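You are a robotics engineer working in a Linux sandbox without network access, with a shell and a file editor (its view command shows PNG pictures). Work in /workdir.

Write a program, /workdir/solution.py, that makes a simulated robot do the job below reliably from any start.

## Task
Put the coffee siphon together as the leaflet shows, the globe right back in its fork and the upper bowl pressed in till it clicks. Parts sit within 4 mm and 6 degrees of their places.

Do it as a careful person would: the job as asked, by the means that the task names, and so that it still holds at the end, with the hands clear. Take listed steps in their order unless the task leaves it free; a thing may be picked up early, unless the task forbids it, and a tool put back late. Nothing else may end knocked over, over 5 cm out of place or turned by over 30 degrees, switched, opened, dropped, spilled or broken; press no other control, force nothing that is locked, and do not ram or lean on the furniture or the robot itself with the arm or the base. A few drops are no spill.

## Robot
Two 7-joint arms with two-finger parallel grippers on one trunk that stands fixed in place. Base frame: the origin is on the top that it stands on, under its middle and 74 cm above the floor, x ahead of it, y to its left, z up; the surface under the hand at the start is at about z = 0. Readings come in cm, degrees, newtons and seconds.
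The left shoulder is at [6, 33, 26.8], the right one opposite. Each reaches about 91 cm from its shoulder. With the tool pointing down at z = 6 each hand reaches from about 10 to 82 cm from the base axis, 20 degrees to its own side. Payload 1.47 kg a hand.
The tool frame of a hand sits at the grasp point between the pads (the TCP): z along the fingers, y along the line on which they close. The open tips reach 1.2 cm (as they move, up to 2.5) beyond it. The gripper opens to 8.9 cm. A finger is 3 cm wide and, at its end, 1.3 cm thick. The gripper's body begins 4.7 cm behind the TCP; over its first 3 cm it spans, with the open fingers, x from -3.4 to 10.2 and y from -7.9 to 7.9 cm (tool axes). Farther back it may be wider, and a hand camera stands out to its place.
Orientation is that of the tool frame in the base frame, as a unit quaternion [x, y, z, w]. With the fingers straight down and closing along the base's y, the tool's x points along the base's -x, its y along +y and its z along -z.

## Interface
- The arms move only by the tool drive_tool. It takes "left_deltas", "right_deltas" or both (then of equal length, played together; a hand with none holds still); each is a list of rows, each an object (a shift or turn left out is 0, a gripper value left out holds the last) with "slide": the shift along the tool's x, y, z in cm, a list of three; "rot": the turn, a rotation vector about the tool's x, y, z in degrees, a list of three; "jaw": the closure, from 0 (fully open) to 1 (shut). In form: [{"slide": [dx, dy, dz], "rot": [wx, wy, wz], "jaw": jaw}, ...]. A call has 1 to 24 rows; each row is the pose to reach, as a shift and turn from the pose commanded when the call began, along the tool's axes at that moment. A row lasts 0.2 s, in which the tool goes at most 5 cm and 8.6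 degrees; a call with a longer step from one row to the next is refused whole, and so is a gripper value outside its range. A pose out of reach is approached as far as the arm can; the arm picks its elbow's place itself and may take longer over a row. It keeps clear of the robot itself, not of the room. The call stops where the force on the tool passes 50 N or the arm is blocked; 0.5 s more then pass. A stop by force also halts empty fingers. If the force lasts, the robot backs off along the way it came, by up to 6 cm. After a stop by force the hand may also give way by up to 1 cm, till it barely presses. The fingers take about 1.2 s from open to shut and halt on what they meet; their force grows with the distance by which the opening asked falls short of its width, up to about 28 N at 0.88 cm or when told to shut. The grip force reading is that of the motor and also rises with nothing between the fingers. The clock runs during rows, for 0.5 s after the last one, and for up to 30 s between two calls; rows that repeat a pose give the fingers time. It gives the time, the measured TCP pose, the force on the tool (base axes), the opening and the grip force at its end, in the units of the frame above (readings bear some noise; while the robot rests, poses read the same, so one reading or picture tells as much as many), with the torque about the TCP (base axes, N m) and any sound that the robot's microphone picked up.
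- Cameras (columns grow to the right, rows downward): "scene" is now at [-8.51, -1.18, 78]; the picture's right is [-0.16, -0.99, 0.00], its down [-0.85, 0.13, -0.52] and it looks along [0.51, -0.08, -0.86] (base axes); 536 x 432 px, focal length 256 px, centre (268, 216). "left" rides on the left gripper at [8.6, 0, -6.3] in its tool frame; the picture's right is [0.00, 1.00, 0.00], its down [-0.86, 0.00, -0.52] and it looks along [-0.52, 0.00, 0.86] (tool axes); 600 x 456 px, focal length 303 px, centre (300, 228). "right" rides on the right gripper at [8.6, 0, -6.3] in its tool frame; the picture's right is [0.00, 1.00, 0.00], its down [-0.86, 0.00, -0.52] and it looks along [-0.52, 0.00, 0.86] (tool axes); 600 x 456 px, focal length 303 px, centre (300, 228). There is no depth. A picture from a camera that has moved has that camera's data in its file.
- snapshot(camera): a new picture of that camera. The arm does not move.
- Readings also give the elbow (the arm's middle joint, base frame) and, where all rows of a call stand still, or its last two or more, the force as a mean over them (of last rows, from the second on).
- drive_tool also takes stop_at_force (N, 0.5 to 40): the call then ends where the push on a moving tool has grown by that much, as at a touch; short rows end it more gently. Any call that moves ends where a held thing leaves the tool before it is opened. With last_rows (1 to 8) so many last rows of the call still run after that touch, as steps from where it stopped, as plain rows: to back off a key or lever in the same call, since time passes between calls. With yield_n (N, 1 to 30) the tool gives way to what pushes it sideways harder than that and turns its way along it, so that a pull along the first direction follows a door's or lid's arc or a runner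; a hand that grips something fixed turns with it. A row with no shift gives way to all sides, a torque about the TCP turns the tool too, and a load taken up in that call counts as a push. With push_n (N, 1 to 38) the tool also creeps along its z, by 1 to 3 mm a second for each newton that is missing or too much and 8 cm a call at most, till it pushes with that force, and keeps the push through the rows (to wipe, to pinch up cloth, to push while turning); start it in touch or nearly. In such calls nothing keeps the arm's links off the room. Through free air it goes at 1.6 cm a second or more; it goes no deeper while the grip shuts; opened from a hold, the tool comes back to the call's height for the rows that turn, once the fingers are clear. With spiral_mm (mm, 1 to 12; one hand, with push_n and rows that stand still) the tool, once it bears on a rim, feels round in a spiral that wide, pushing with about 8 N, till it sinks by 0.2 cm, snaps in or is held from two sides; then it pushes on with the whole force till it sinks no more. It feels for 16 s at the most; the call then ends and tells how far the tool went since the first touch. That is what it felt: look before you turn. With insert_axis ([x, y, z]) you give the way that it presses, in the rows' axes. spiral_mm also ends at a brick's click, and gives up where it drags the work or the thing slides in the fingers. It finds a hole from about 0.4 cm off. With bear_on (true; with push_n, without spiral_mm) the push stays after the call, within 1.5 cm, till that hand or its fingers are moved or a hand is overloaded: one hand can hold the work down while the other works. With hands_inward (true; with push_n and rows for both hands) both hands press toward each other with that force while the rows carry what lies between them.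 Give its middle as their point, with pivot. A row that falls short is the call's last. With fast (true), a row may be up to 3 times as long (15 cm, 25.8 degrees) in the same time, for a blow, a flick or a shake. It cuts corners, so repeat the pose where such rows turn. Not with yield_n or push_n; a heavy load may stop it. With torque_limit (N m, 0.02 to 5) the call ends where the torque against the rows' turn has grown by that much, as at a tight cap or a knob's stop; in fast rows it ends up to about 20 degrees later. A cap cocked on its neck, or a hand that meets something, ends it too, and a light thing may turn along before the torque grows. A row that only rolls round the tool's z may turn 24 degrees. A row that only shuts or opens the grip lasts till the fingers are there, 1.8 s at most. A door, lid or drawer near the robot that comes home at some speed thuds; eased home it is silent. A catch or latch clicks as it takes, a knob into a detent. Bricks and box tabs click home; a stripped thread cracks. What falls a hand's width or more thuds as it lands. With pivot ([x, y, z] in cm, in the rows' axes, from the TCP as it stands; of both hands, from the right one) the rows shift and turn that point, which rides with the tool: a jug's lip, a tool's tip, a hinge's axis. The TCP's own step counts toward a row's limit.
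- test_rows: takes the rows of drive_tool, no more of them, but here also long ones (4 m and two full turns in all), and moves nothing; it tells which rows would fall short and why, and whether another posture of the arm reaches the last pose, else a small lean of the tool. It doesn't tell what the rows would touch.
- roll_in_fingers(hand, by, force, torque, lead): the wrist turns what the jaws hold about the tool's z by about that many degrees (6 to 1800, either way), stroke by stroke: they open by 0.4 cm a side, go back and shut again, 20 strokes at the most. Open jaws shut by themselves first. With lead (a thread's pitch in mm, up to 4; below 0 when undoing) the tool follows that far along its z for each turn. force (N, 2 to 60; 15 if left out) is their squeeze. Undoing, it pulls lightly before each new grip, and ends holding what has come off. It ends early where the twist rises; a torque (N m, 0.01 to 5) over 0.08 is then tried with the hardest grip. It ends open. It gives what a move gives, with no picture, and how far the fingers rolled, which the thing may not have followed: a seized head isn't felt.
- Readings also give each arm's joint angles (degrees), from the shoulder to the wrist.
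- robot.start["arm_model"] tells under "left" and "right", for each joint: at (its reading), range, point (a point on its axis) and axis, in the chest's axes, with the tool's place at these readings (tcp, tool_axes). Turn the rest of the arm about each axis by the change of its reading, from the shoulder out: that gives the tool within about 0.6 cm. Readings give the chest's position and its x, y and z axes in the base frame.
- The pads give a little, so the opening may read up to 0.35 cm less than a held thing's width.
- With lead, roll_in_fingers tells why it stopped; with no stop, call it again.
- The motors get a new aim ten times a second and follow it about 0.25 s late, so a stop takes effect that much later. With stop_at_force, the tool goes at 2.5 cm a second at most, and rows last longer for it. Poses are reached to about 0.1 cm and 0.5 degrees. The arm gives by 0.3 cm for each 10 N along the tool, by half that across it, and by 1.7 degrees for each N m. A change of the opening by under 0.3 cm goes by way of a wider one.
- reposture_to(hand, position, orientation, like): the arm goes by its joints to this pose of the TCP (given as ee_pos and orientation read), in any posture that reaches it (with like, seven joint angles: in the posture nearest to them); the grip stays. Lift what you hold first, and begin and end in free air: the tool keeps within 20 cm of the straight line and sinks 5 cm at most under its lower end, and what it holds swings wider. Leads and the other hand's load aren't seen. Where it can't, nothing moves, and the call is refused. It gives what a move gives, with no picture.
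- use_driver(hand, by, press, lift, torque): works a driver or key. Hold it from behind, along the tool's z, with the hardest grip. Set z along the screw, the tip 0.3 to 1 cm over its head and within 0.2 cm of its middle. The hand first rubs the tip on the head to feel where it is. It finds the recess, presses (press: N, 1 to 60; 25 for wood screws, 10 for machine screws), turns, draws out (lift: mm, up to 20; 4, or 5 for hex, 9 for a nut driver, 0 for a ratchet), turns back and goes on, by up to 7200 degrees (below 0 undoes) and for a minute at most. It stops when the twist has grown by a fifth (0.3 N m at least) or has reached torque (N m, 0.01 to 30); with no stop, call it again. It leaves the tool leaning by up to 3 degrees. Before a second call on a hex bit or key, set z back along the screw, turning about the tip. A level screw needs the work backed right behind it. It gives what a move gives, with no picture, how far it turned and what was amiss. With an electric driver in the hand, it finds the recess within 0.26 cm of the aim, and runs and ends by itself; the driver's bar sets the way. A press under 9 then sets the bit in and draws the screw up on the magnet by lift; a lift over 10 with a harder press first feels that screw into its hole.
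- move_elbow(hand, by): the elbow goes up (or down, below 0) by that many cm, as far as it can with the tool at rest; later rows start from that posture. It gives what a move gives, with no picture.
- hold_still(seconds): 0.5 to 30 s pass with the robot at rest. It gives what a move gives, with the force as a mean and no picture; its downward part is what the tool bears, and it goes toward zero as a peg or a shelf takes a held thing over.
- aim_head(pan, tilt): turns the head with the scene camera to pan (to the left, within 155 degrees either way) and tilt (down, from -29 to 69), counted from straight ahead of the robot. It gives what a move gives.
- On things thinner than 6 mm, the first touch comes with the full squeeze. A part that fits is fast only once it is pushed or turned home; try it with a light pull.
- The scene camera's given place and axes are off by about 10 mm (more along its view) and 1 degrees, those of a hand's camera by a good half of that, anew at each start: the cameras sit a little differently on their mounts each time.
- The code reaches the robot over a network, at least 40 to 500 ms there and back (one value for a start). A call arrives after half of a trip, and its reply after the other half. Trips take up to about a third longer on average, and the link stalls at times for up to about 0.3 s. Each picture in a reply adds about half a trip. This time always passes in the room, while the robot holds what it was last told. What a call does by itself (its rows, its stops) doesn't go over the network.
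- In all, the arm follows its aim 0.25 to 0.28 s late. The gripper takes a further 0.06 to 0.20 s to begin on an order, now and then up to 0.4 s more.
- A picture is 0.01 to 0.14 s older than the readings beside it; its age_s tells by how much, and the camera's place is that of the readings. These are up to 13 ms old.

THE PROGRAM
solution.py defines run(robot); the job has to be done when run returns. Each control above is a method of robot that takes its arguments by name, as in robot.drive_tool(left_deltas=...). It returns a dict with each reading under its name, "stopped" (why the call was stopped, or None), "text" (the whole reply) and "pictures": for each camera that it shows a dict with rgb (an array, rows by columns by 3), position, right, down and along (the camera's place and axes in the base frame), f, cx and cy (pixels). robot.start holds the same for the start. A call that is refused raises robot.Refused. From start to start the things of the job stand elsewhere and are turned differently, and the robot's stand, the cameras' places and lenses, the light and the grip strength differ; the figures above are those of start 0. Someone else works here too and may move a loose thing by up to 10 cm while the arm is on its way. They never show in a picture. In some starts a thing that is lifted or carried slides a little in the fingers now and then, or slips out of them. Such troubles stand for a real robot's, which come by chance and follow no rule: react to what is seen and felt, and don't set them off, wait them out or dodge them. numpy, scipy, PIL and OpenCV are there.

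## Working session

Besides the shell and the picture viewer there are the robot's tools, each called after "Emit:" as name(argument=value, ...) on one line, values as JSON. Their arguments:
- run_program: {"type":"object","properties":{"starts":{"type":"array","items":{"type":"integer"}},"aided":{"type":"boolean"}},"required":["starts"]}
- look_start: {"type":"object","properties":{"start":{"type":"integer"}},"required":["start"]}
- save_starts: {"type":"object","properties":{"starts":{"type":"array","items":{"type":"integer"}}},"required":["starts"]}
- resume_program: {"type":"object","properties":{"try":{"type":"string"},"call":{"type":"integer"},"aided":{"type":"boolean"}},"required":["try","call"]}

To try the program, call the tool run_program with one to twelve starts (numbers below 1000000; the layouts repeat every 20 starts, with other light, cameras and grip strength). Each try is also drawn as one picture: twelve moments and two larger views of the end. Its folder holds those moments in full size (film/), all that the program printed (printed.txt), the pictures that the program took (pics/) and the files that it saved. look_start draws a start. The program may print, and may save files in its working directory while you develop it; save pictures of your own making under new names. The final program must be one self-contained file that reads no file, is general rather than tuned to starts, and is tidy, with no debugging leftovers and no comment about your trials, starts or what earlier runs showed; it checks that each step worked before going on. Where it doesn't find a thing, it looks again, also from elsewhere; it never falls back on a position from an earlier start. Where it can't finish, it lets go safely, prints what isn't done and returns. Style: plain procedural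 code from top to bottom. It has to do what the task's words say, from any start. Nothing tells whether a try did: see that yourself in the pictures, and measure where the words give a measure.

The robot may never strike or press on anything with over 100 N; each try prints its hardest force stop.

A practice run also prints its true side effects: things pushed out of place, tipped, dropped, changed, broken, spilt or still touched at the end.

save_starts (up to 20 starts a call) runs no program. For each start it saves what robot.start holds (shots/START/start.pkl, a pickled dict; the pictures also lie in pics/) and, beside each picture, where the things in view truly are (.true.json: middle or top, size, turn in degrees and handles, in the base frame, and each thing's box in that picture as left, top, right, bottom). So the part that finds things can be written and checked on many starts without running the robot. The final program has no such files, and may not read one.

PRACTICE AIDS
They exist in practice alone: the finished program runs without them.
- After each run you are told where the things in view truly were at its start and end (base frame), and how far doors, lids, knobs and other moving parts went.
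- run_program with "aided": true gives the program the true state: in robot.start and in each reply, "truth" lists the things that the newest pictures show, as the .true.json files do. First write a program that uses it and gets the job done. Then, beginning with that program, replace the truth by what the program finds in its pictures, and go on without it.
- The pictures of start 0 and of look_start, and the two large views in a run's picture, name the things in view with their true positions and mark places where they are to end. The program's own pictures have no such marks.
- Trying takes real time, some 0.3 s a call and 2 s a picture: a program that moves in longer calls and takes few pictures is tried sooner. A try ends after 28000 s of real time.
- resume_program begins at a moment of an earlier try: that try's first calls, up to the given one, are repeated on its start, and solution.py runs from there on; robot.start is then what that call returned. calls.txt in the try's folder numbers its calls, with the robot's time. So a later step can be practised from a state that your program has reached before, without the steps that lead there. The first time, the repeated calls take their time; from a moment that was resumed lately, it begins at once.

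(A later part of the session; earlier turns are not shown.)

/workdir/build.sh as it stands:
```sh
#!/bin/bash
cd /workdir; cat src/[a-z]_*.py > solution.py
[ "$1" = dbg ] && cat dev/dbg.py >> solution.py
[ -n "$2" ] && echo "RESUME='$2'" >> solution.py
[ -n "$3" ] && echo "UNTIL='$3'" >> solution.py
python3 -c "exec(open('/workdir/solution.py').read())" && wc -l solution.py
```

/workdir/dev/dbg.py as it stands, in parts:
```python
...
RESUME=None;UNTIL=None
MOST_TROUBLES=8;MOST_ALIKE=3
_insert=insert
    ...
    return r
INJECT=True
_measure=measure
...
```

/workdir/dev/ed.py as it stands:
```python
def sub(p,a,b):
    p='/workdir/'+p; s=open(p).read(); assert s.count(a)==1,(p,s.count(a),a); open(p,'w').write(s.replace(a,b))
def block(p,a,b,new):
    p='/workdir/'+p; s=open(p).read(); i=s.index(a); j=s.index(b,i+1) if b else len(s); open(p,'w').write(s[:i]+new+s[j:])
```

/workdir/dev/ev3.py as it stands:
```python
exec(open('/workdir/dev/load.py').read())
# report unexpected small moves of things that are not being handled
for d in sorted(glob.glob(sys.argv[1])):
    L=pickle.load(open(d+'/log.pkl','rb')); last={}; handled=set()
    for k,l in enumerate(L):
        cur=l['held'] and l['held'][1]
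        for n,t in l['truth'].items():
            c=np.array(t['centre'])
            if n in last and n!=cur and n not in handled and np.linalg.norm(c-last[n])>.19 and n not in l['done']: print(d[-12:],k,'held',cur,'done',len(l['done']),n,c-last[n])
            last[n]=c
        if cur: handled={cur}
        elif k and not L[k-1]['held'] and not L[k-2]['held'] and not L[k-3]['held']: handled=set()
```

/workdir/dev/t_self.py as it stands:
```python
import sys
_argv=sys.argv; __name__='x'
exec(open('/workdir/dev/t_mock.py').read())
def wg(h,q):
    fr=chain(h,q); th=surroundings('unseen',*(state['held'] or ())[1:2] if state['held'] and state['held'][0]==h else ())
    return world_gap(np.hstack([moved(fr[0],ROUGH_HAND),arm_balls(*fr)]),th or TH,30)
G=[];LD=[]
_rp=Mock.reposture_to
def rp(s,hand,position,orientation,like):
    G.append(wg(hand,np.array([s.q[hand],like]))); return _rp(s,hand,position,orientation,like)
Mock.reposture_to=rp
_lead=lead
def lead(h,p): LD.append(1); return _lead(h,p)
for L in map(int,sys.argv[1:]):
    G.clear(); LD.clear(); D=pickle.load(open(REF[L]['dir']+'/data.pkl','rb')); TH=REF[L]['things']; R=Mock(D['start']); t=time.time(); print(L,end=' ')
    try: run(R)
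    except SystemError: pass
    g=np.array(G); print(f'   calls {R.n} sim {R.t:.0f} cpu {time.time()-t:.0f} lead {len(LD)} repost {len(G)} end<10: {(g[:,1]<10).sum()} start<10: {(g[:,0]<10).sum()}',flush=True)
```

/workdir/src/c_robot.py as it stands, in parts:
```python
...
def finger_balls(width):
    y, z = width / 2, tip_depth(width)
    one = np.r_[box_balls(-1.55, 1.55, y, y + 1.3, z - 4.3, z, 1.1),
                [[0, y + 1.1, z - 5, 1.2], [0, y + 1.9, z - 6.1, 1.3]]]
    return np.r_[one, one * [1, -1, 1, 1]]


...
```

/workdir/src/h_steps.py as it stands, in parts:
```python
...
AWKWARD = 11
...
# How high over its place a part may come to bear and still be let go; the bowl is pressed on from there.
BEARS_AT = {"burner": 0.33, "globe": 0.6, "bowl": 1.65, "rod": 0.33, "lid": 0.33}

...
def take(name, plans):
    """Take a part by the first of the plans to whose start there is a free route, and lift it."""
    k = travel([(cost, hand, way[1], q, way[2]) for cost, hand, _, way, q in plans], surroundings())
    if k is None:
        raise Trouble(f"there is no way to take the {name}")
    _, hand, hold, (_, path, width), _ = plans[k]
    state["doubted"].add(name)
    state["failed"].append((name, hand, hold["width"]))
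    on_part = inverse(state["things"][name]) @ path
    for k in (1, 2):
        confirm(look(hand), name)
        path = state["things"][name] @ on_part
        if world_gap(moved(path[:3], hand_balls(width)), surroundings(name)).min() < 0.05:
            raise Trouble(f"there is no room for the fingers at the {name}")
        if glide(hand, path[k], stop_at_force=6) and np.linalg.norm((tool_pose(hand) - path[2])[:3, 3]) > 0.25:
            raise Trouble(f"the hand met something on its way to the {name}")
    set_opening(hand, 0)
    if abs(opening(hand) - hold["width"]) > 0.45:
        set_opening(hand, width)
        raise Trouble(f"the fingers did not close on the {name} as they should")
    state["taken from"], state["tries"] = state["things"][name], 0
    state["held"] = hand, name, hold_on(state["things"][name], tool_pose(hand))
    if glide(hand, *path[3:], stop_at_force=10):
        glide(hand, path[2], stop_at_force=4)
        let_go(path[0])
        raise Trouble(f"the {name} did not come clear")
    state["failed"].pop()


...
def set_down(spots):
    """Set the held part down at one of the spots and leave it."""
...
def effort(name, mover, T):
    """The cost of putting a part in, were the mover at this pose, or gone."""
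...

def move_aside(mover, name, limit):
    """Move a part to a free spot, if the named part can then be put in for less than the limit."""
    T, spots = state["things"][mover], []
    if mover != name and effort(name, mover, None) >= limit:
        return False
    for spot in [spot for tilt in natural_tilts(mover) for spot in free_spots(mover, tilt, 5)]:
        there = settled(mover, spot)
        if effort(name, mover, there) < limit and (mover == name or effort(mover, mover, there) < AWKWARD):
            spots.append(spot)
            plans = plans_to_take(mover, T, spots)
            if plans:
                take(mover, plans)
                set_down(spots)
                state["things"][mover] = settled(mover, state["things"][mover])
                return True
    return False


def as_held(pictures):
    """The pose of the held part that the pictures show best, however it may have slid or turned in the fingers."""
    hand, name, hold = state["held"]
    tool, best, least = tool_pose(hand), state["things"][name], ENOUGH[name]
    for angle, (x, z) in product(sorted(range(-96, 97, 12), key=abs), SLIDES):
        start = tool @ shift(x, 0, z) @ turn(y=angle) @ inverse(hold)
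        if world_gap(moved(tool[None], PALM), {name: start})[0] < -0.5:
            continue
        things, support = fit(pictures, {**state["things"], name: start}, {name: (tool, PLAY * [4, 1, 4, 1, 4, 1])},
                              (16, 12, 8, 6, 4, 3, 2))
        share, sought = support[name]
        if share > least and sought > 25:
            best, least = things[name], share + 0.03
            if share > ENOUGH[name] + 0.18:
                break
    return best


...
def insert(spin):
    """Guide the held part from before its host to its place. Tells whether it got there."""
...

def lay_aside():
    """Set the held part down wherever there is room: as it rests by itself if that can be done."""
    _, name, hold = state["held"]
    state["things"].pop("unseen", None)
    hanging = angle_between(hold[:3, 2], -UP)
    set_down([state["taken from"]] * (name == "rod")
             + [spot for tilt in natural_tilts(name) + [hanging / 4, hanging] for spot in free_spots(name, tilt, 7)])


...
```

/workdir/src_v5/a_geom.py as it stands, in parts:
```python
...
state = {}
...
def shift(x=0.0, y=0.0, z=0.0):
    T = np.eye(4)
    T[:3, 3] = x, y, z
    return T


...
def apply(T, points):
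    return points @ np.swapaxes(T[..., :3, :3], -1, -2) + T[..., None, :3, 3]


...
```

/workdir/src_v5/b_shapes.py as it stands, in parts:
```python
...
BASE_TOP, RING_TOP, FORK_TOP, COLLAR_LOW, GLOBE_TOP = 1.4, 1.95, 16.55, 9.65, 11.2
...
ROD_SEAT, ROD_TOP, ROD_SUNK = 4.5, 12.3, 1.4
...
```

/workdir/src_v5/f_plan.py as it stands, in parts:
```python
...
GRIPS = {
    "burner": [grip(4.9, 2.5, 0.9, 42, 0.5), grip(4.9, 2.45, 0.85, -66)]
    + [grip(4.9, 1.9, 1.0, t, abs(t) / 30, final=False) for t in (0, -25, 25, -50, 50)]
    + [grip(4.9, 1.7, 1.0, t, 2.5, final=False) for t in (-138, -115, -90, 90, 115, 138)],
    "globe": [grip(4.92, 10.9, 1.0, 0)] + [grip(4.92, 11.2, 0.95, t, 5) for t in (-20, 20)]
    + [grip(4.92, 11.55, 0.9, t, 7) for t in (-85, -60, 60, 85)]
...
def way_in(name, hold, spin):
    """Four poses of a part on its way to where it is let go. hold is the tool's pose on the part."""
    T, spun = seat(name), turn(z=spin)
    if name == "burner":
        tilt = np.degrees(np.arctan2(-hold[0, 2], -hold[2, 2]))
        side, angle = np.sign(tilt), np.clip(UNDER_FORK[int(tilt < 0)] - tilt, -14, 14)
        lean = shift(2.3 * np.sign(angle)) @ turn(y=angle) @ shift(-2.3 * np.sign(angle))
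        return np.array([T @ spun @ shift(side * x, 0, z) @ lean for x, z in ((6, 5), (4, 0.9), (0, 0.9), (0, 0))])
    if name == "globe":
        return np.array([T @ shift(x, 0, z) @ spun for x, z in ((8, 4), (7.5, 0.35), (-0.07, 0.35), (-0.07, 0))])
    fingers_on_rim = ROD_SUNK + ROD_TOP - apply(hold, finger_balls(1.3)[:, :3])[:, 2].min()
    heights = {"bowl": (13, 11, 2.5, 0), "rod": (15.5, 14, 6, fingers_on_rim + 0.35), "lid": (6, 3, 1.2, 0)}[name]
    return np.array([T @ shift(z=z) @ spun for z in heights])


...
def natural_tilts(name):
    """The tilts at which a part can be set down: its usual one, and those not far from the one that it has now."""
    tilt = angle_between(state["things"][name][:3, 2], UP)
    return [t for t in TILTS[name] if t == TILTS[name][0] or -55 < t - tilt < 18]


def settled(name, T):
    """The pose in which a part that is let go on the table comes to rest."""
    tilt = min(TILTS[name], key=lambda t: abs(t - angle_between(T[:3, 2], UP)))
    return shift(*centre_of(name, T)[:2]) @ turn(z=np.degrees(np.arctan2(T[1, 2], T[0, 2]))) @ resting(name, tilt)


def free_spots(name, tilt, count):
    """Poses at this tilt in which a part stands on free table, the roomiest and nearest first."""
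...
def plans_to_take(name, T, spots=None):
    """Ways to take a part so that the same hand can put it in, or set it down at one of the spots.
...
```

```bash
cd /workdir && export OMP_NUM_THREADS=1 OPENBLAS_NUM_THREADS=1 && python3 - <<'E'
import sys; sys.path.insert(0,'dev')
from ed import *
sub('src/f_plan.py','''    if name == "globe":
        return np.array([T @ shift(x, 0, z) @ spun for x, z in ((8, 4), (7.5, 0.35), (-0.07, 0.35), (-0.07, 0))])
    fingers_on_rim = ROD_SUNK + ROD_TOP - apply(hold, finger_balls(1.3)[:, :3])[:, 2].min()
    heights = {"bowl": (13, 11, 2.5, 0), "rod": (15.5, 14, 6, fingers_on_rim + 0.35), "lid": (6, 3, 1.2, 0)}[name]
''','''    fingertips = apply(hold, finger_balls(GRIPS[name][0]["width"])[:, :3])[:, 2].min()
    if name == "globe":
        T = T @ shift(z=np.clip(COLLAR_LOW + 0.15 - fingertips, 0, 0.4))
        return np.array([T @ shift(x, 0, z) @ spun for x, z in ((8, 4), (7.5, 0.35), (-0.07, 0.35), (-0.07, 0))])
    heights = {"bowl": (13, 11, 2.5, 0), "rod": (15.5, 14, 6, ROD_SUNK + ROD_TOP + 0.35 - fingertips),
               "lid": (6, 3, 1.2, 0)}[name]
''')
sub('src/f_plan.py','''    """Four poses of a part on its way to where it is let go. hold is the tool's pose on the part."""
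''','''    """Four poses of a part on its way to where it is let go. hold is the tool's pose on the part.

    The last one keeps the fingertips over the fork for the globe, and over the bowl's rim for the rod.
    """
''')
sub('src/h_steps.py','"globe": 0.6,','"globe": 0.5,')
block('src/h_steps.py','def move_aside','def as_held','''def move_aside(mover, name, limit):
    """Move a part to a free spot where it is handy, if the named part can then be put in for less than the limit."""
    T, rated, spots = state["things"][mover], [], []
    if mover != name and effort(name, mover, None) >= limit:
        return False
    for k, spot in enumerate([spot for tilt in natural_tilts(mover) for spot in free_spots(mover, tilt, 6)]):
        there = settled(mover, spot)
        cost = effort(mover, mover, there)
        if cost < limit if mover == name else cost < AWKWARD and effort(name, mover, there) < limit:
            rated.append((cost + 0.4 * k, spot))
    for _, spot in sorted(rated, key=lambda entry: entry[0]):
        spots.append(spot)
        plans = plans_to_take(mover, T, spots)
        if plans:
            take(mover, plans)
            set_down(spots)
            state["things"][mover] = settled(mover, state["things"][mover])
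            return True
    return False


''')
sub('src/h_steps.py','''    state["failed"].append((name, hand, hold["width"]))
''','''    state["grasp"] = name, hand, hold["width"]
    state["failed"].append(state["grasp"])
''')
sub('src/h_steps.py','''== 1):
        lay_aside()
''','''== 1):
        state["failed"] += [state["grasp"]] * state["tries"]
        lay_aside()
''')
E
python3 dev/q5.py | grep -v "^   now" | cut -c1-150; (python3 dev/t_self.py 19 0 3 4 > /tmp/a.txt 2>&1 & python3 dev/t_self.py 7 14 15 > /tmp/b.txt 2>&1; wait) ; cat /tmp/a.txt /tmp/b.txt | cut -c1-250
```

```text
t144 left [ 52.6  44.8  23.5  23.1   2.3 109.2 107.7] [ -49.9    4.4  -37.2   86.2   38.8  128.8 -134.7] [ 23.47 -63.92  44.17] ways 24 ranked 54 ['st
   0.7 165 [37. 36. 25. 70.  5. 79. 82.] {'world': 21.8, 'mast': 18.3, 'rmast': 34.2, 'fellow': 17.5, 'upper': 16.0, 'col': 47.7, 'self': 30.4, 'rself
   0.7 180 [36. 30. 24. 80.  8. 70. 94.] {'world': 21.7, 'mast': 18.5, 'rmast': 33.5, 'fellow': 16.4, 'upper': 14.9, 'col': 45.1, 'self': 30.3, 'rself
   0.8 195 [ 37.  25.  22.  88.  10.  61. 107.] {'world': 21.4, 'mast': 18.7, 'rmast': 33.0, 'fellow': 15.2, 'upper': 13.7, 'col': 42.7, 'self': 30.1,
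   route 0 2 0.0
   route 0 2 0.0
   route 0 2 0.0
t156 left [ 52.9  45.2  23.7  22.3   2.  109.4 107.9] [-34.2 -29.   -3.6 106.4 -12.8  97.5  80.9] [ 27.47 -57.27  46.48] ways 24 ranked 61 ['stand', '
   0.7 165 [39. 36. 21. 70.  8. 79. 81.] {'world': 21.8, 'mast': 18.2, 'rmast': 34.3, 'fellow': 19.1, 'upper': 17.6, 'col': 47.7, 'self': 30.3, 'rself
   0.8 180 [33. 31. 28. 80.  6. 69. 96.] {'world': 21.7, 'mast': 18.7, 'rmast': 33.6, 'fellow': 18.0, 'upper': 16.5, 'col': 45.3, 'self': 30.3, 'rself
   0.8 180 [ 24.  35.  42.  80.  -3.  69. 101.] {'world': 21.4, 'mast': 19.3, 'rmast': 33.6, 'fellow': 18.0, 'upper': 16.5, 'col': 45.5, 'self': 30.4,
   route 0 2 0.0
   route 0 2 0.0
   route 0 2 0.0
t357 left [ 64.2  39.2 -20.2  32.1  32.5 102.6 -66.2] [-70.4 -31.4  18.  106.3   0.2  96.   66.5] [ 27.23 -57.34  46.78] ways 24 ranked 74 ['stand', '
   0.5 345 [  65.   37.  -19.   67.   31.   84. -110.] {'world': 21.7, 'mast': 12.8, 'rmast': 34.5, 'fellow': 12.4, 'upper': 10.9, 'col': 47.3, 'self'
   0.6 0 [ 69.  31. -22.  77.  32.  76. -98.] {'world': 21.9, 'mast': 12.2, 'rmast': 33.9, 'fellow': 12.8, 'upper': 11.3, 'col': 44.8, 'self': 29.9, '
   0.6 0 [ 65.  31. -16.  77.  29.  75. -97.] {'world': 21.9, 'mast': 13.0, 'rmast': 33.9, 'fellow': 12.8, 'upper': 11.3, 'col': 44.9, 'self': 30.0, '
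   route 0 2 0.0
   route 0 2 0.0
   route 0 2 0.0
7.5 left 20 {'world': 10.2, 'mast': 16.8, 'rmast': 33.3, 'fellow': 7.7, 'upper': 6.2, 'col': 49.2, 'self': 30.0, 'rself': 35.3, 'rfore': 21.0}
7.5 left 20 {'world': 9.6, 'mast': 13.2, 'rmast': 32.3, 'fellow': 5.5, 'upper': 4.0, 'col': 44.7, 'self': 30.3, 'rself': 36.8, 'rfore': 21.6}
7.5 left 20 {'world': 10.5, 'mast': 7.7, 'rmast': 32.7, 'fellow': 6.6, 'upper': 5.1, 'col': 46.2, 'self': 29.9, 'rself': 36.1, 'rfore': 21.3}
8.1 right 0 {'world': 6.1, 'mast': 15.0, 'rmast': 34.2, 'fellow': 37.7, 'upper': 49.6, 'col': 9.2, 'self': 6.6, 'rself': 2.6, 'rfore': 10.8}
8.2 left -20 {'world': 9.7, 'mast': 13.2, 'rmast': 32.3, 'fellow': 5.5, 'upper': 4.0, 'col': 44.7, 'self': 30.3, 'rself': 36.8, 'rfore': 21.6}
8.2 left -20 {'world': 9.7, 'mast': 12.9, 'rmast': 32.3, 'fellow': 5.5, 'upper': 4.0, 'col': 44.7, 'self': 30.3, 'rself': 36.8, 'rfore': 21.6}
[ 29.95 -33.01   5.59]
19 | globe r t-0 c7.4 -> [ 27. -24.   6.] | burner r t42 c5.3 | globe l t-0 c4.9 | bowl r t-75 c3.0 | rod r t-0 c2.3 | lid r t-0 c2.8 The siphon is put together.
   calls 286 sim 631 cpu 88 lead 57 repost 13 end<10: 2 start<10: 4
0 | burner r t42 c5.9 | globe r t-0 c1.5 | bowl r t-90 c7.6 -> [ 54. -27.   2.] | bowl r t-75 c3.3 | rod r t-0 c2.5 | lid r t-0 c2.3 The siphon is put together.
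   calls 288 sim 605 cpu 59 lead 57 repost 23 end<10: 9 start<10: 7
3 | burner r t42 c6.3 | globe r t-0 c2.5 | bowl l t90 c6.1 -> [24. -9.  2.] | bowl l t75 c3.3 | rod r t-0 c1.7 | lid r t-0 c4.2 The siphon is put together.
   calls 293 sim 618 cpu 80 lead 53 repost 26 end<10: 7 start<10: 5
4 | burner r t42 c7.5 | globe r t-0 c1.8 | bowl r t-70 c11.0 -> [ 57. -30.   2.] | bowl r t-55 c3.5 | rod l t-0 c2.5 | lid l t-0 c2.3 The siphon is put together.
   calls 281 sim 602 cpu 70 lead 52 repost 11 end<10: 1 start<10: 1
7 | burner r t42 c6.9 -> [ 39. -21.   2.] | burner r t42 c8.7 | globe r t-0 c6.3 | bowl r t75 c4.6 | rod r t-0 c4.0 | lid r t20 c9.3 The siphon is put together.
   calls 311 sim 651 cpu 104 lead 65 repost 27 end<10: 5 start<10: 8
14 | burner r t42 c5.9 | globe r t-0 c2.9 | bowl l t90 c7.5 -> [ 45. -30.   2.] | bowl r t-75 c3.3 | rod r t-0 c3.4 | lid l t-0 c2.3 The siphon is put together.
   calls 285 sim 587 cpu 71 lead 55 repost 20 end<10: 6 start<10: 9
15 | burner r t42 c6.4 | globe r t-0 c3.2 | bowl l t70 c15.6 -> [ 51. -30.   2.] | bowl r t75 c2.6 | rod r t-0 c1.9 | lid r t-0 c2.0 The siphon is put together.
   calls 282 sim 611 cpu 84 lead 55 repost 13 end<10: 3 start<10: 2
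```

```bash
cd /workdir && sed -i 's/^INJECT=True/INJECT=False/; s/^MOST_TROUBLES=8;MOST_ALIKE=3//' dev/dbg.py && ./build.sh dbg
```

```text
2132 solution.py
```

Emit:
run_program(starts=[219,237,240,243,246,247,250,254,255,257,258,299], aided=true)

```text
start 219: the program ran to its end; ended at 1180 s after 520 calls; force stops 0; side effects: none; picture: runs/039_start219/film.png
truly, at the start (base frame, cm): siphon stand middle [44.2, -15.3, 8.9], turned -50.0 degrees; spirit burner middle [57.0, -1.8, 2.3], turned -104.0 degrees; glass globe middle [55.5, -26.6, 5.6], turned 135.0 degrees; filter rod middle [25.8, 8.9, 12.1], turned 122.0 degrees; siphon lid middle [31.3, 19.7, 1.6], turned 152.0 degrees; upper bowl middle [37.9, 0.0, 2.5], turned 120.0 degrees; wooden bowl rest middle [28.3, 5.1, 5.2], turned 122.0 degrees; leaflet middle [48.9, -60.5, 13.3], turned 123.0 degrees
truly, at the end (base frame, cm): siphon stand middle [44.2, -15.3, 8.9], turned -50.0 degrees; spirit burner middle [42.7, -16.5, 3.7], turned -104.0 degrees; glass globe middle [42.5, -16.6, 12.5], turned -149.0 degrees; siphon lid middle [42.4, -16.5, 29.0], turned 113.0 degrees; upper bowl middle [42.5, -16.6, 18.4], turned 53.0 degrees
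47 Trouble: the globe is not where it was.
185 Trouble: the globe is not where it was.
520 The siphon is put together.

start 237: the program ran to its end; ended at 681 s after 381 calls; force stops 0; side effects: none; picture: runs/039_start237/film.png
truly, at the start (base frame, cm): siphon stand middle [33.0, -18.0, 8.9], turned 169.0 degrees; spirit burner middle [60.4, -25.8, 2.3], turned -74.0 degrees; glass globe middle [47.7, -30.3, 5.6], turned -61.0 degrees; filter rod middle [16.1, 4.3, 12.1], turned 149.0 degrees; siphon lid middle [43.4, 5.0, 1.6], turned -141.0 degrees; upper bowl middle [52.3, 0.5, 2.5], turned 12.0 degrees; leaflet middle [38.4, -56.5, 13.3], turned 134.0 degrees; wooden bowl rest middle [19.9, 2.0, 5.2], turned 149.0 degrees
truly, at the end (base frame, cm): siphon stand middle [33.0, -18.0, 8.9], turned 169.0 degrees; spirit burner middle [33.4, -16.0, 3.7], turned -20.0 degrees; glass globe middle [33.3, -15.9, 12.5], turned -35.0 degrees; siphon lid middle [33.3, -15.9, 29.0], turned -153.0 degrees; upper bowl middle [33.3, -15.9, 18.4], turned -107.0 degrees; leaflet middle [38.4, -56.5, 13.3], turned 134.0 degrees
381 The siphon is put together.

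start 240: the program ran to its end; ended at 862 s after 445 calls; force stops 0; side effects: none; picture: runs/039_start240/film.png
truly, at the start (base frame, cm): siphon stand middle [36.4, -17.7, 8.9], turned 53.0 degrees; spirit burner middle [44.7, -6.9, 2.3], turned 21.0 degrees; glass globe middle [55.6, -23.6, 5.6], turned 129.0 degrees; filter rod middle [24.0, 10.1, 12.1], turned 128.0 degrees; siphon lid middle [46.2, 5.3, 1.6], turned 172.0 degrees; upper bowl middle [24.9, -5.0, 2.8], turned -155.0 degrees; leaflet middle [39.5, -48.3, 13.3], turned 133.0 degrees; wooden bowl rest middle [26.8, 6.5, 5.2], turned 128.0 degrees
truly, at the end (base frame, cm): siphon stand middle [36.4, -17.7, 8.9], turned 53.0 degrees; spirit burner middle [38.0, -18.8, 3.7], turned 24.0 degrees; glass globe middle [38.0, -18.9, 12.5], turned 114.0 degrees; siphon lid middle [38.0, -18.9, 29.0], turned 144.0 degrees; upper bowl middle [38.0, -18.9, 18.4], turned -108.0 degrees; leaflet middle [39.5, -48.3, 13.3], turned 133.0 degrees
47 Trouble: the burner is not where it was.
445 The siphon is put together.

start 243: the program ran to its end; ended at 822 s after 421 calls; force stops 0; side effects: none; picture: runs/039_start243/film.png
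truly, at the start (base frame, cm): siphon stand middle [35.9, -24.0, 8.9], turned -144.0 degrees; spirit burner middle [37.9, -3.2, 2.3], turned -56.0 degrees; glass globe middle [53.1, -31.2, 5.6], turned -174.0 degrees; filter rod middle [23.8, 13.8, 12.1], turned 123.0 degrees; siphon lid middle [49.6, -18.5, 1.6], turned 59.0 degrees; upper bowl middle [33.6, -0.8, 2.5], turned -34.0 degrees; leaflet middle [39.1, -55.4, 13.3], turned 133.0 degrees; wooden bowl rest middle [26.2, 10.1, 5.2], turned 123.0 degrees
truly, at the end (base frame, cm): siphon stand middle [35.9, -24.0, 8.9], turned -144.0 degrees; spirit burner middle [34.7, -22.4, 3.7], turned 11.0 degrees; glass globe middle [34.7, -22.3, 12.5], turned -136.0 degrees; siphon lid middle [34.6, -22.3, 29.0], turned -78.0 degrees; upper bowl middle [34.7, -22.3, 18.4], turned 129.0 degrees; leaflet middle [39.1, -55.4, 13.3], turned 133.0 degrees
421 The siphon is put together.

start 246: the program ran to its end; ended at 877 s after 458 calls; force stops 0; side effects: none; picture: runs/039_start246/film.png
truly, at the start (base frame, cm): siphon stand middle [22.3, -10.8, 8.9], turned 43.0 degrees; spirit burner middle [42.0, -15.9, 2.3], turned -124.0 degrees; glass globe middle [47.5, -24.1, 5.6], turned 114.0 degrees; filter rod middle [8.6, 9.6, 12.1], turned 134.0 degrees; siphon lid middle [26.2, 10.3, 1.6], turned -106.0 degrees; upper bowl middle [38.5, -1.2, 2.5], turned -49.0 degrees; leaflet middle [41.3, -53.1, 13.3], turned 147.0 degrees; wooden bowl rest middle [11.7, 6.3, 5.2], turned 134.0 degrees
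truly, at the end (base frame, cm): siphon stand middle [22.3, -10.8, 8.9], turned 43.0 degrees; spirit burner middle [23.7, -12.2, 3.7], turned -128.0 degrees; glass globe middle [23.6, -12.3, 12.5], turned -15.0 degrees; siphon lid middle [23.5, -12.3, 29.0], turned -111.0 degrees; upper bowl middle [23.6, -12.3, 18.4], turned -51.0 degrees; leaflet middle [41.3, -53.1, 13.3], turned 147.0 degrees
47 Trouble: the globe is not where it was.
458 The siphon is put together.

start 247: the program ran to its end; ended at 1127 s after 493 calls; force stops 0; side effects: none; picture: runs/039_start247/film.png
truly, at the start (base frame, cm): siphon stand middle [6.2, -12.5, 8.9], turned 88.0 degrees; spirit burner middle [7.1, 19.9, 2.3], turned 50.0 degrees; glass globe middle [23.9, 4.9, 5.6], turned -122.0 degrees; filter rod middle [28.2, -31.4, 12.1], turned -69.0 degrees; siphon lid middle [7.9, 8.9, 1.6], turned 170.0 degrees; upper bowl middle [25.3, -7.9, 2.5], turned -129.0 degrees; wooden bowl rest middle [26.6, -27.2, 5.2], turned -69.0 degrees; leaflet middle [48.7, 14.0, 13.3], turned -95.0 degrees
truly, at the end (base frame, cm): siphon stand middle [6.2, -12.5, 8.9], turned 88.0 degrees; spirit burner middle [8.1, -12.5, 3.7], turned 89.0 degrees; glass globe middle [8.1, -12.6, 12.5], turned -93.0 degrees; siphon lid middle [8.1, -12.6, 29.0], turned 137.0 degrees; upper bowl middle [8.1, -12.6, 18.4], turned -98.0 degrees
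164 Trouble: the bowl is not where it was.
493 The siphon is put together.

start 250: the program ran to its end; ended at 717 s after 361 calls; force stops 0; side effects: none; picture: runs/039_start250/film.png
truly, at the start (base frame, cm): siphon stand middle [56.5, -8.7, 8.9], turned -136.0 degrees; spirit burner middle [42.1, 11.4, 2.3], turned 39.0 degrees; glass globe middle [47.2, -29.5, 5.6], turned -42.0 degrees; filter rod middle [23.9, -7.1, 12.1], turned 153.0 degrees; siphon lid middle [33.7, 2.7, 1.6], turned -75.0 degrees; upper bowl middle [44.8, -17.2, 2.5], turned 59.0 degrees; wooden bowl rest middle [27.9, -9.2, 5.2], turned 153.0 degrees; leaflet middle [40.5, -50.5, 13.3], turned 129.0 degrees
truly, at the end (base frame, cm): siphon stand middle [56.5, -8.7, 8.9], turned -136.0 degrees; spirit burner middle [55.2, -7.2, 3.7], turned 66.0 degrees; glass globe middle [55.0, -7.2, 12.5], turned -11.0 degrees; siphon lid middle [55.0, -7.2, 29.0], turned -111.0 degrees; upper bowl middle [55.0, -7.2, 18.4], turned 145.0 degrees; leaflet middle [40.5, -50.5, 13.3], turned 129.0 degrees
361 The siphon is put together.

start 254: the program ran to its end; ended at 929 s after 461 calls; force stops 0; side effects: none; picture: runs/039_start254/film.png
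truly, at the start (base frame, cm): siphon stand middle [38.2, -11.3, 8.9], turned 135.0 degrees; spirit burner middle [54.3, -28.7, 2.3], turned 43.0 degrees; glass globe middle [39.0, -29.6, 5.6], turned 142.0 degrees; filter rod middle [24.3, 15.4, 12.1], turned 143.0 degrees; siphon lid middle [47.9, 3.8, 1.6], turned 123.0 degrees; upper bowl middle [34.6, 4.1, 2.5], turned 144.0 degrees; wooden bowl rest middle [28.0, 12.7, 5.2], turned 143.0 degrees; leaflet middle [34.5, -54.6, 13.3], turned 138.0 degrees
truly, at the end (base frame, cm): siphon stand middle [38.2, -11.3, 8.9], turned 135.0 degrees; spirit burner middle [39.7, -10.0, 3.7], turned 48.0 degrees; glass globe middle [39.6, -9.9, 12.5], turned -171.0 degrees; siphon lid middle [39.7, -9.8, 29.0], turned 106.0 degrees; upper bowl middle [39.6, -9.9, 18.4], turned -163.0 degrees; leaflet middle [34.5, -54.6, 13.3], turned 138.0 degrees
46 Trouble: the burner is not where it was.
461 The siphon is put together.

start 255: the program ran to its end; ended at 794 s after 401 calls; force stops 0; side effects: none; picture: runs/039_start255/film.png
truly, at the start (base frame, cm): siphon stand middle [37.8, -18.3, 8.9], turned -43.0 degrees; spirit burner middle [48.2, -6.1, 2.3], turned -35.0 degrees; glass globe middle [57.6, -25.4, 5.6], turned 170.0 degrees; filter rod middle [15.9, 1.4, 12.1], turned 131.0 degrees; siphon lid middle [36.4, 10.9, 1.6], turned -97.0 degrees; upper bowl middle [13.9, -7.9, 2.8], turned 123.0 degrees; leaflet middle [36.5, -52.8, 13.3], turned 132.0 degrees; wooden bowl rest middle [18.9, -2.0, 5.2], turned 131.0 degrees
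truly, at the end (base frame, cm): siphon stand middle [37.8, -18.3, 8.9], turned -43.0 degrees; spirit burner middle [36.4, -19.8, 3.7], turned -25.0 degrees; glass globe middle [36.4, -19.8, 12.5], turned -180.0 degrees; siphon lid middle [36.3, -19.8, 29.0], turned -135.0 degrees; upper bowl middle [36.4, -19.8, 18.4], turned -124.0 degrees; leaflet middle [36.5, -52.8, 13.3], turned 132.0 degrees
401 The siphon is put together.

start 257: the program ran to its end; ended at 957 s after 454 calls; force stops 0; side effects: none; picture: runs/039_start257/film.png
truly, at the start (base frame, cm): siphon stand middle [33.0, -18.0, 8.9], turned 169.0 degrees; spirit burner middle [60.4, -25.8, 2.3], turned -74.0 degrees; glass globe middle [47.7, -30.3, 5.6], turned -61.0 degrees; filter rod middle [16.1, 4.3, 12.1], turned 149.0 degrees; siphon lid middle [43.4, 5.0, 1.6], turned -141.0 degrees; upper bowl middle [52.3, 0.5, 2.5], turned 12.0 degrees; leaflet middle [38.4, -56.5, 13.3], turned 134.0 degrees; wooden bowl rest middle [19.9, 2.0, 5.2], turned 149.0 degrees
truly, at the end (base frame, cm): siphon stand middle [33.0, -18.0, 8.9], turned 169.0 degrees; spirit burner middle [33.5, -16.0, 3.7], turned -33.0 degrees; glass globe middle [33.4, -15.9, 12.5], turned -44.0 degrees; siphon lid middle [33.5, -15.9, 29.0], turned -169.0 degrees; upper bowl middle [33.4, -15.9, 18.4], turned -119.0 degrees; leaflet middle [38.4, -56.5, 13.3], turned 134.0 degrees
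311 Trouble: the lid is not where it was.
454 The siphon is put together.

start 258: the program ran to its end; ended at 1876 s after 762 calls; force stops 0; side effects: none; picture: runs/039_start258/film.png
truly, at the start (base frame, cm): siphon stand middle [22.7, 9.6, 8.9], turned 34.0 degrees; spirit burner middle [13.0, 1.7, 2.3], turned -144.0 degrees; glass globe middle [20.1, -15.3, 5.6], turned -129.0 degrees; filter rod middle [43.5, 22.1, 12.1], turned 24.0 degrees; siphon lid middle [43.7, 2.3, 1.6], turned -148.0 degrees; upper bowl middle [54.7, 3.2, 2.5], turned 122.0 degrees; wooden bowl rest middle [39.5, 20.2, 5.2], turned 24.0 degrees
truly, at the end (base frame, cm): siphon stand middle [22.7, 9.6, 8.9], turned 34.0 degrees; spirit burner middle [23.9, 7.9, 3.7], turned -171.0 degrees; glass globe middle [20.6, -15.4, 3.6], turned -61.0 degrees; filter rod middle [43.5, 22.1, 12.1], turned 24.0 degrees; siphon lid middle [43.7, 2.3, 1.6], turned -148.0 degrees; upper bowl middle [54.7, 3.2, 2.5], turned 122.0 degrees
113 Trouble: the globe is not where it was.
259 Trouble: the globe is nowhere to be seen.
387 Trouble: the globe is nowhere to be seen.
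507 Trouble: the globe is nowhere to be seen.
635 Trouble: the globe is nowhere to be seen.
762 Trouble: the globe is nowhere to be seen.
762 Not in place: globe, bowl, rod, lid.

start 299: the program ran to its end; ended at 3312 s after 1354 calls; force stops 0; side effects: none; picture: runs/039_start299/film.png
truly, at the start (base frame, cm): siphon stand middle [44.2, -15.3, 8.9], turned -50.0 degrees; spirit burner middle [57.0, -1.8, 2.3], turned -104.0 degrees; glass globe middle [55.5, -26.6, 5.6], turned 135.0 degrees; filter rod middle [25.8, 8.9, 12.1], turned 122.0 degrees; siphon lid middle [31.3, 19.7, 1.6], turned 152.0 degrees; upper bowl middle [37.9, 0.0, 2.5], turned 120.0 degrees; wooden bowl rest middle [28.3, 5.1, 5.2], turned 122.0 degrees; leaflet middle [48.9, -60.5, 13.3], turned 123.0 degrees
truly, at the end (base frame, cm): siphon stand middle [44.2, -15.3, 8.9], turned -50.0 degrees; spirit burner middle [42.7, -16.6, 3.7], turned -105.0 degrees; glass globe middle [42.6, -16.6, 12.5], turned 50.0 degrees; siphon lid middle [42.6, -16.6, 29.0], turned 111.0 degrees; upper bowl middle [42.6, -16.6, 18.4], turned 57.0 degrees
50 Trouble: the globe is no longer in the fingers.
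109 Trouble: the globe is not where it was.
264 Trouble: the globe is no longer in the fingers.
419 Trouble: the globe is nowhere to be seen.
609 Trouble: the globe is nowhere to be seen.
772 Trouble: the globe is nowhere to be seen.
862 Trouble: the globe is not where it was.
936 Trouble: the leaflet is not where it was.
1023 Trouble: the globe is not where it was.
1354 The siphon is put together.
```

```bash
cd /workdir; F='s/stopped in row \([0-9]*\) ([a-z ]*): \(.\{22\}\).*F*\(\[.*\]\)$/STOP\1 \2 \3/'; grep -E "leant|POSTURE" runs/039_*/log.txt | cut -c1-150; awk '/INSTALL globe/,0' runs/039_start258/log.txt | grep -v -E "recognise (stand|rest|leaflet|lid|bowl|rod)|in_place" | sed -e "$F" -e 's/ M\[[^]]*\]//' -e 's/survey.*\(globe\[[^]]*\]@[0-9]*\).*/survey \1/' | cut -c1-150 | head -24; grep -E "survey|seems" runs/039_start258/log.txt | head -3 | cut -c1-250;  python3 dev/ev3.py 'runs/039_start258'
```

```text
runs/039_start247/log.txt:[269 t653 p67] POSTURE off left [ 110.  -55.    5.  145.  115.  -76. -166.] [148. -91.   0. 157. -78. 116.   1.]
runs/039_start255/log.txt:[61 t150 p15] POSTURE off left [ 18. -23.  -8.  94. 108. -74. -67.] [ -3. -50.  -4. 122. -64.  59. 106.]
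[101 t216 p26] INSTALL globe real 359
[101 t216 p26]  take globe right cost 7.4 tilt -0 w 7.5
[110 t236 p28]   confirm globe:0.66/151 [0.15 0.03 0.  ] err[-0.09  0.07 -0.01] tilt 0.0/0
[113 t239 p29]    confirm raised globe:0.13/155
[113 t239 p29] ## Trouble: the globe is not where it was.
[157 t331 p40]   recognise globe True 8 globe:0.39/174
[169 t367 p43]   recognise globe False 5 globe:0.26/318
[181 t407 p46]   recognise globe False 5 globe:0.23/281
[181 t407 p46]   examined globe False globe:0.23/281  [20.6, -15.4, 3.6]
[232 t533 p56]   recognise globe True 7 globe:0.31/1417
[246 t580 p59]   recognise globe False 5 globe:0.25/319
[259 t618 p62]   recognise globe False 5 globe:0.05/322
[259 t618 p62]   examined globe False globe:0.05/322  [20.6, -15.4, 3.6]
[259 t618 p62] survey ['burner'] stand[22.6  9.7  8.9]@0 rest[39.4 20.3  5.2]@0 leaflet[-15.7  11.1  13.3]@0 burner[23.7  8.1  3.7]@0 lid[43.6  2.3  1
[259 t618 p62] INSTALL globe real 830
[259 t618 p62] ## Trouble: the globe is nowhere to be seen.
[303 t708 p73]   recognise globe True 7 globe:0.34/567
[315 t744 p76]   recognise globe False 5 globe:0.39/358
[315 t744 p76]   examined globe False globe:0.39/358  [20.6, -15.4, 3.6]
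[365 t862 p87]   recognise globe True 7 globe:0.36/1080
[375 t902 p90]   recognise globe False 5 globe:0.51/324
[387 t932 p93]   recognise globe False 5 globe:0.08/313
[387 t932 p93]   examined globe False globe:0.08/313  [20.6, -15.4, 3.6]
[387 t932 p93] survey ['burner'] stand[22.6  9.7  8.9]@0 rest[39.4 20.3  5.2]@0 leaflet[-15.7  11.1  13.3]@0 burner[23.7  8.1  3.7]@0 lid[43.6  2.3  1
[38 t83 p9] survey [] stand[22.6  9.7  8.9]@0 rest[39.4 20.3  5.2]@0 leaflet[-15.7  10.9  13.3]@0 burner[12.8  1.8  2.3]@0 lid[43.6  2.3  1.5]@0 globe[ 19.9 -15.3   5.6]@0 bowl[54.6  3.2  2.5]@79 rod[43.5 22.1 12. ]@0 real 192
[259 t618 p62] survey ['burner'] stand[22.6  9.7  8.9]@0 rest[39.4 20.3  5.2]@0 leaflet[-15.7  11.1  13.3]@0 burner[23.7  8.1  3.7]@0 lid[43.6  2.3  1.5]@0 bowl[54.6  3.2  2.4]@79 rod[43.5 22.1 12. ]@0 real 830
[387 t932 p93] survey ['burner'] stand[22.6  9.7  8.9]@0 rest[39.4 20.3  5.2]@0 leaflet[-15.7  11.1  13.3]@0 burner[23.7  8.1  3.7]@0 lid[43.6  2.3  1.5]@0 bowl[54.6  3.2  2.5]@80 rod[43.5 22.1 12. ]@0 real 1200
039_start258 28 held None done 1 globe [ 0.5 -0.1 -2. ]
```

```bash
cd /workdir && cat src/g_look.py
```

```text
# ---------------------------------------------------------------- looking

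# For the left hand, and mirrored for the right: the point aimed at, the camera's lean, bearing and roll.
OVERVIEWS = (((50, 0), 15, 135, 90), ((42, 20), 12, 60, 180), ((22, 0), 20, 45, 260))
SEARCH_ORDER = ("burner", "lid", "globe", "bowl", "rod")
CLOSE_REACHES = (8, 6, 4, 3, 2, 2)

# The space that is kept clear of while things are being looked for; this pose lowers it to the height of a part.
ONLY_PARTS_UNSEEN = shift(z=-15)

# How far aside a part may seem to sit. The globe can be pushed back; the others are centred by their seats.
ASIDE = {"burner": 0.45, "globe": 1.0, "bowl": 0.55, "rod": 0.5, "lid": 0.45}


def look_round(hand, marks, count, seen_from, distances=(24, 32, 42), leans=(45, 60, 72)):
    """Pictures by one hand's camera from different sides, on which the marks show.

    seen_from: the directions of earlier pictures, to which those of the new ones are added.
    """
    point, pictures = marks.mean(0), []
    balls = np.r_[MAST, arm_balls(*chain(other(hand), joints(other(hand))))[0], column_balls("left"),
                  column_balls("right"), moved(tool_pose(other(hand)), PALM[PALM[:, 3] > 0])]
    poses = np.concatenate([view_poses(point, d, leans, range(0, 360, 20), range(0, 360, 45)) for d in distances])
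    poses = poses.reshape(-1, 8, 4, 4)
    ways = (poses[:, 0] @ CAMERA)[:, :3, 3] - point
    shown = in_sight(np.repeat(point + ways, len(marks), 0), np.tile(marks, (len(ways), 1)),
                     surroundings("unseen"), balls, 3.3).reshape(len(ways), -1).mean(1)
    for _ in range(count):
        sameness = np.max([0 * shown] + [(unit(ways[:, :2]) @ unit(way[:2])) ** 2 for way in seen_from[-2:]], 0)
        order = np.argsort(0.4 * sameness + np.linalg.norm(ways, axis=1) / 100 - shown)
        if not any(go_to_one_of(hand, poses[group].reshape(-1, 4, 4))
                   for group in np.split(order, [6, 12, 20, 30, 42, 58, 80, 110])):
            break
        pictures.append(look(hand))
        seen_from.append(pictures[-1]["pose"][:3, 3] - point)
    return pictures


def axis_marks(T, low, high):
    return apply(T, np.linspace(low, high, 5)[:, None] * UP)


def look_closely(marks, count, distances=(24, 32, 42)):
    """Pictures of the marks from different sides, by the nearer hand and, if need be, by the other one."""
    pictures, seen_from = [], []
    for hand in sorted(free_hands(), key=lambda hand: np.linalg.norm(column_balls(hand)[0, :2] - marks[0, :2])):
        if len(pictures) < count:
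            pictures += look_round(hand, marks, count - len(pictures), seen_from, distances)
            park(hand)
    return pictures


def seat_marks(name):
    return axis_marks(seat(name), 0, SHAPES[name]["box"][1][2])


def creep():
    """How far the globe hangs out from the back of its fork."""
    return (inverse(state["things"]["stand"]) @ state["things"]["globe"])[0, 3]


def follow_globe(pictures):
    """Measure where the globe hangs in its fork, and let the parts that are in place go along."""
    loose = {"stand": (state["things"]["stand"], np.array([0.3, 0.3, 0.1, FIRM, FIRM, 1])),
             "globe": (state["things"]["globe"], np.array([0.4, 0.4, 0.1, FIRM, FIRM, FIRM]))}
    things, support = fit(pictures, surroundings("unseen"), loose, CLOSE_REACHES)
    if all(share > ENOUGH[name] and sought > 50 for name, (share, sought) in support.items()):
        state["things"]["stand"] = things["stand"]
        aside = shift(*(inverse(things["stand"]) @ things["globe"])[:2, 3])
        for name in sorted(state["done"], key=PARTS.index):
            state["things"][name] = seat(name) @ aside if name == "globe" else seat(name)


def in_place(pictures, name):
    """Measure a part that has been put in. Tells whether it sits in its place; None if it doesn't show."""
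    place = seat(name)
    things, support = fit(pictures, {**surroundings("unseen"), name: place}, {name: adrift(name, place, 0.5, 4)},
                          CLOSE_REACHES)
    share, sought = support[name]
    if sought < 20:
        return None
    off = centre_of(name, things[name]) - centre_of(name, place)
    good = bool(share > 0.75 * ENOUGH[name] and np.hypot(*off[:2]) < ASIDE[name] and abs(off[2]) < 0.38
                and angle_between(things[name][:3, 2], UP) < 5)
    if good:
        state["things"][name] = shift(*off[:2] * (name == "globe")) @ place
    return good


def check_done(pictures):
    """A part no longer counts as done where the pictures, and then a closer look, show it out of its place."""
    for name in sorted(state["done"], key=PARTS.index):
        if in_place(pictures, name) is False and in_place(look_closely(seat_marks(name), 3), name) is False:
            print(f"The {name} is out of its place.")
            state["done"].remove(name)
            state["doubted"].add(name)


def overview(swing):
    """Pictures of the whole table from the head and from both hands, whose bearings are swung by so much."""
    call("aim_head", pan=0, tilt=62)
    pictures = [look(camera) for camera in CAMERA_SLACK]
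    for hand in free_hands():
        side = 1 if hand == "left" else -1
        for (x, y), lean, bearing, roll in OVERVIEWS:
            rolls = [90 + side * (roll + d) for d in (-20, 0, 20)]
            if go_to_one_of(hand, view_poses((x, side * y, 0), 54 + 12 * ("bowl" in state["done"]),
                                             [lean + abs(swing) / 6], [side * (bearing + swing)], rolls)):
                pictures.append(look(hand))
        if state["done"] and "stand" in state["things"]:
            pictures += look_round(hand, axis_marks(state["things"]["stand"], 4, 8 * len(state["done"])), 1,
                                   [p["pose"][:3, 3] - state["things"]["stand"][:3, 3] for p in pictures[-4:-3]],
                                   distances=(42, 50), leans=(40, 50))
        park(hand)
    return pictures


def examine(pictures, name, last):
    """Look closely where a part seems to be, or was last, and find it there whichever way round it is."""
    places, visited = [state["things"][name]] if name in state["things"] else [], []
    places += [T for _, T in guesses(pictures, name, 12) if not clashes(name, T)][:3] + last
    for T in places:
        middle = centre_of(name, T)
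        if any(np.linalg.norm(middle - earlier) < 5 for earlier in visited):
            continue
        visited.append(middle)
        close = look_closely(middle[None], 3)
        if len(close) > 1:
            recognise(close, name, [T] + any_way_round(close, name, middle), stricter=0.08)
        if name in state["things"]:
            if (is_due(name) and np.linalg.norm((state["things"][name] - seat(name))[:3, 3]) < 1
                    and (name != "bowl" or clicked()) and in_place(close, name)):
                state["done"].append(name)
            return


def find_parts(pictures, thoroughly):
    """Find the parts that are neither in place nor in hand; those in doubt also from close by."""
    loose = [name for name in SEARCH_ORDER if name not in state["done"] and name not in (state["held"] or ())[1:2]]
    last = {name: [state["things"][name]] if name in state["things"] else [] for name in loose}
    for name in loose:
        if last[name] and (name in state["doubted"] or not recognise(pictures, name, last[name])):
            state["things"].pop(name, None)
            state["doubted"].add(name)
    for name in loose:
        if name not in state["things"]:
            find(pictures, name, last[name] + ([seat(name)] if name in state["doubted"] and is_due(name) else []))
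    for name in loose:
        if name in state["doubted"] or (thoroughly and name not in state["things"]):
            examine(pictures, name, last[name])
        if name in state["things"]:
            state["doubted"].discard(name)


def survey():
    """Find every thing anew, and learn the cameras' errors the first time. What is hidden stays where it was."""
    cameras, pictures, troubles = () if state["table"] else tuple(CAMERA_SLACK), [], len(state["troubles"])
    state["doubted"] -= set(FIXTURES)
    before = surroundings("unseen", *state["doubted"])
    for swing in (0, 60):
        state["things"]["unseen"] = np.eye(4)
        pictures += overview(swing + troubles * 25 % 50 - 10 * bool(troubles))
        for name in FIXTURES:
            if not (name in state["things"] and recognise(pictures, name, [state["things"][name]])):
                find(pictures, name, [], cameras if name != "leaflet" else ())
        if "stand" not in state["things"]:
            continue
        if "leaflet" in state["things"]:
            state["things"]["unseen"] = ONLY_PARTS_UNSEEN
        for name in sorted(state["done"], key=PARTS.index):
            state["things"][name] = seat(name)
        check_done(pictures)
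        find_parts(pictures, thoroughly=swing > 0)
        if set(state["things"]) >= {*FIXTURES, *PARTS}:
            break
    state["things"] = {**before, **surroundings("unseen")}
    if "stand" not in state["things"]:
        raise Trouble("the stand is nowhere to be seen")
    if cameras:
        loose = {name: on_table(name, T) for name, T in surroundings("leaflet").items()}
        state["things"] = fit(pictures, state["things"], loose, (5, 4, 3, 2, 2), cameras)[0]
        feet = [apply(T, thing_balls(name)[:, :3]) for name, T in state["things"].items()]
        feet = np.concatenate(feet + [column_balls(hand)[:, :3] for hand in HANDS] + [[[0, 0, 0]]])
        state["table"] = feet[feet[:, 2] < 1, :2].tolist()
```

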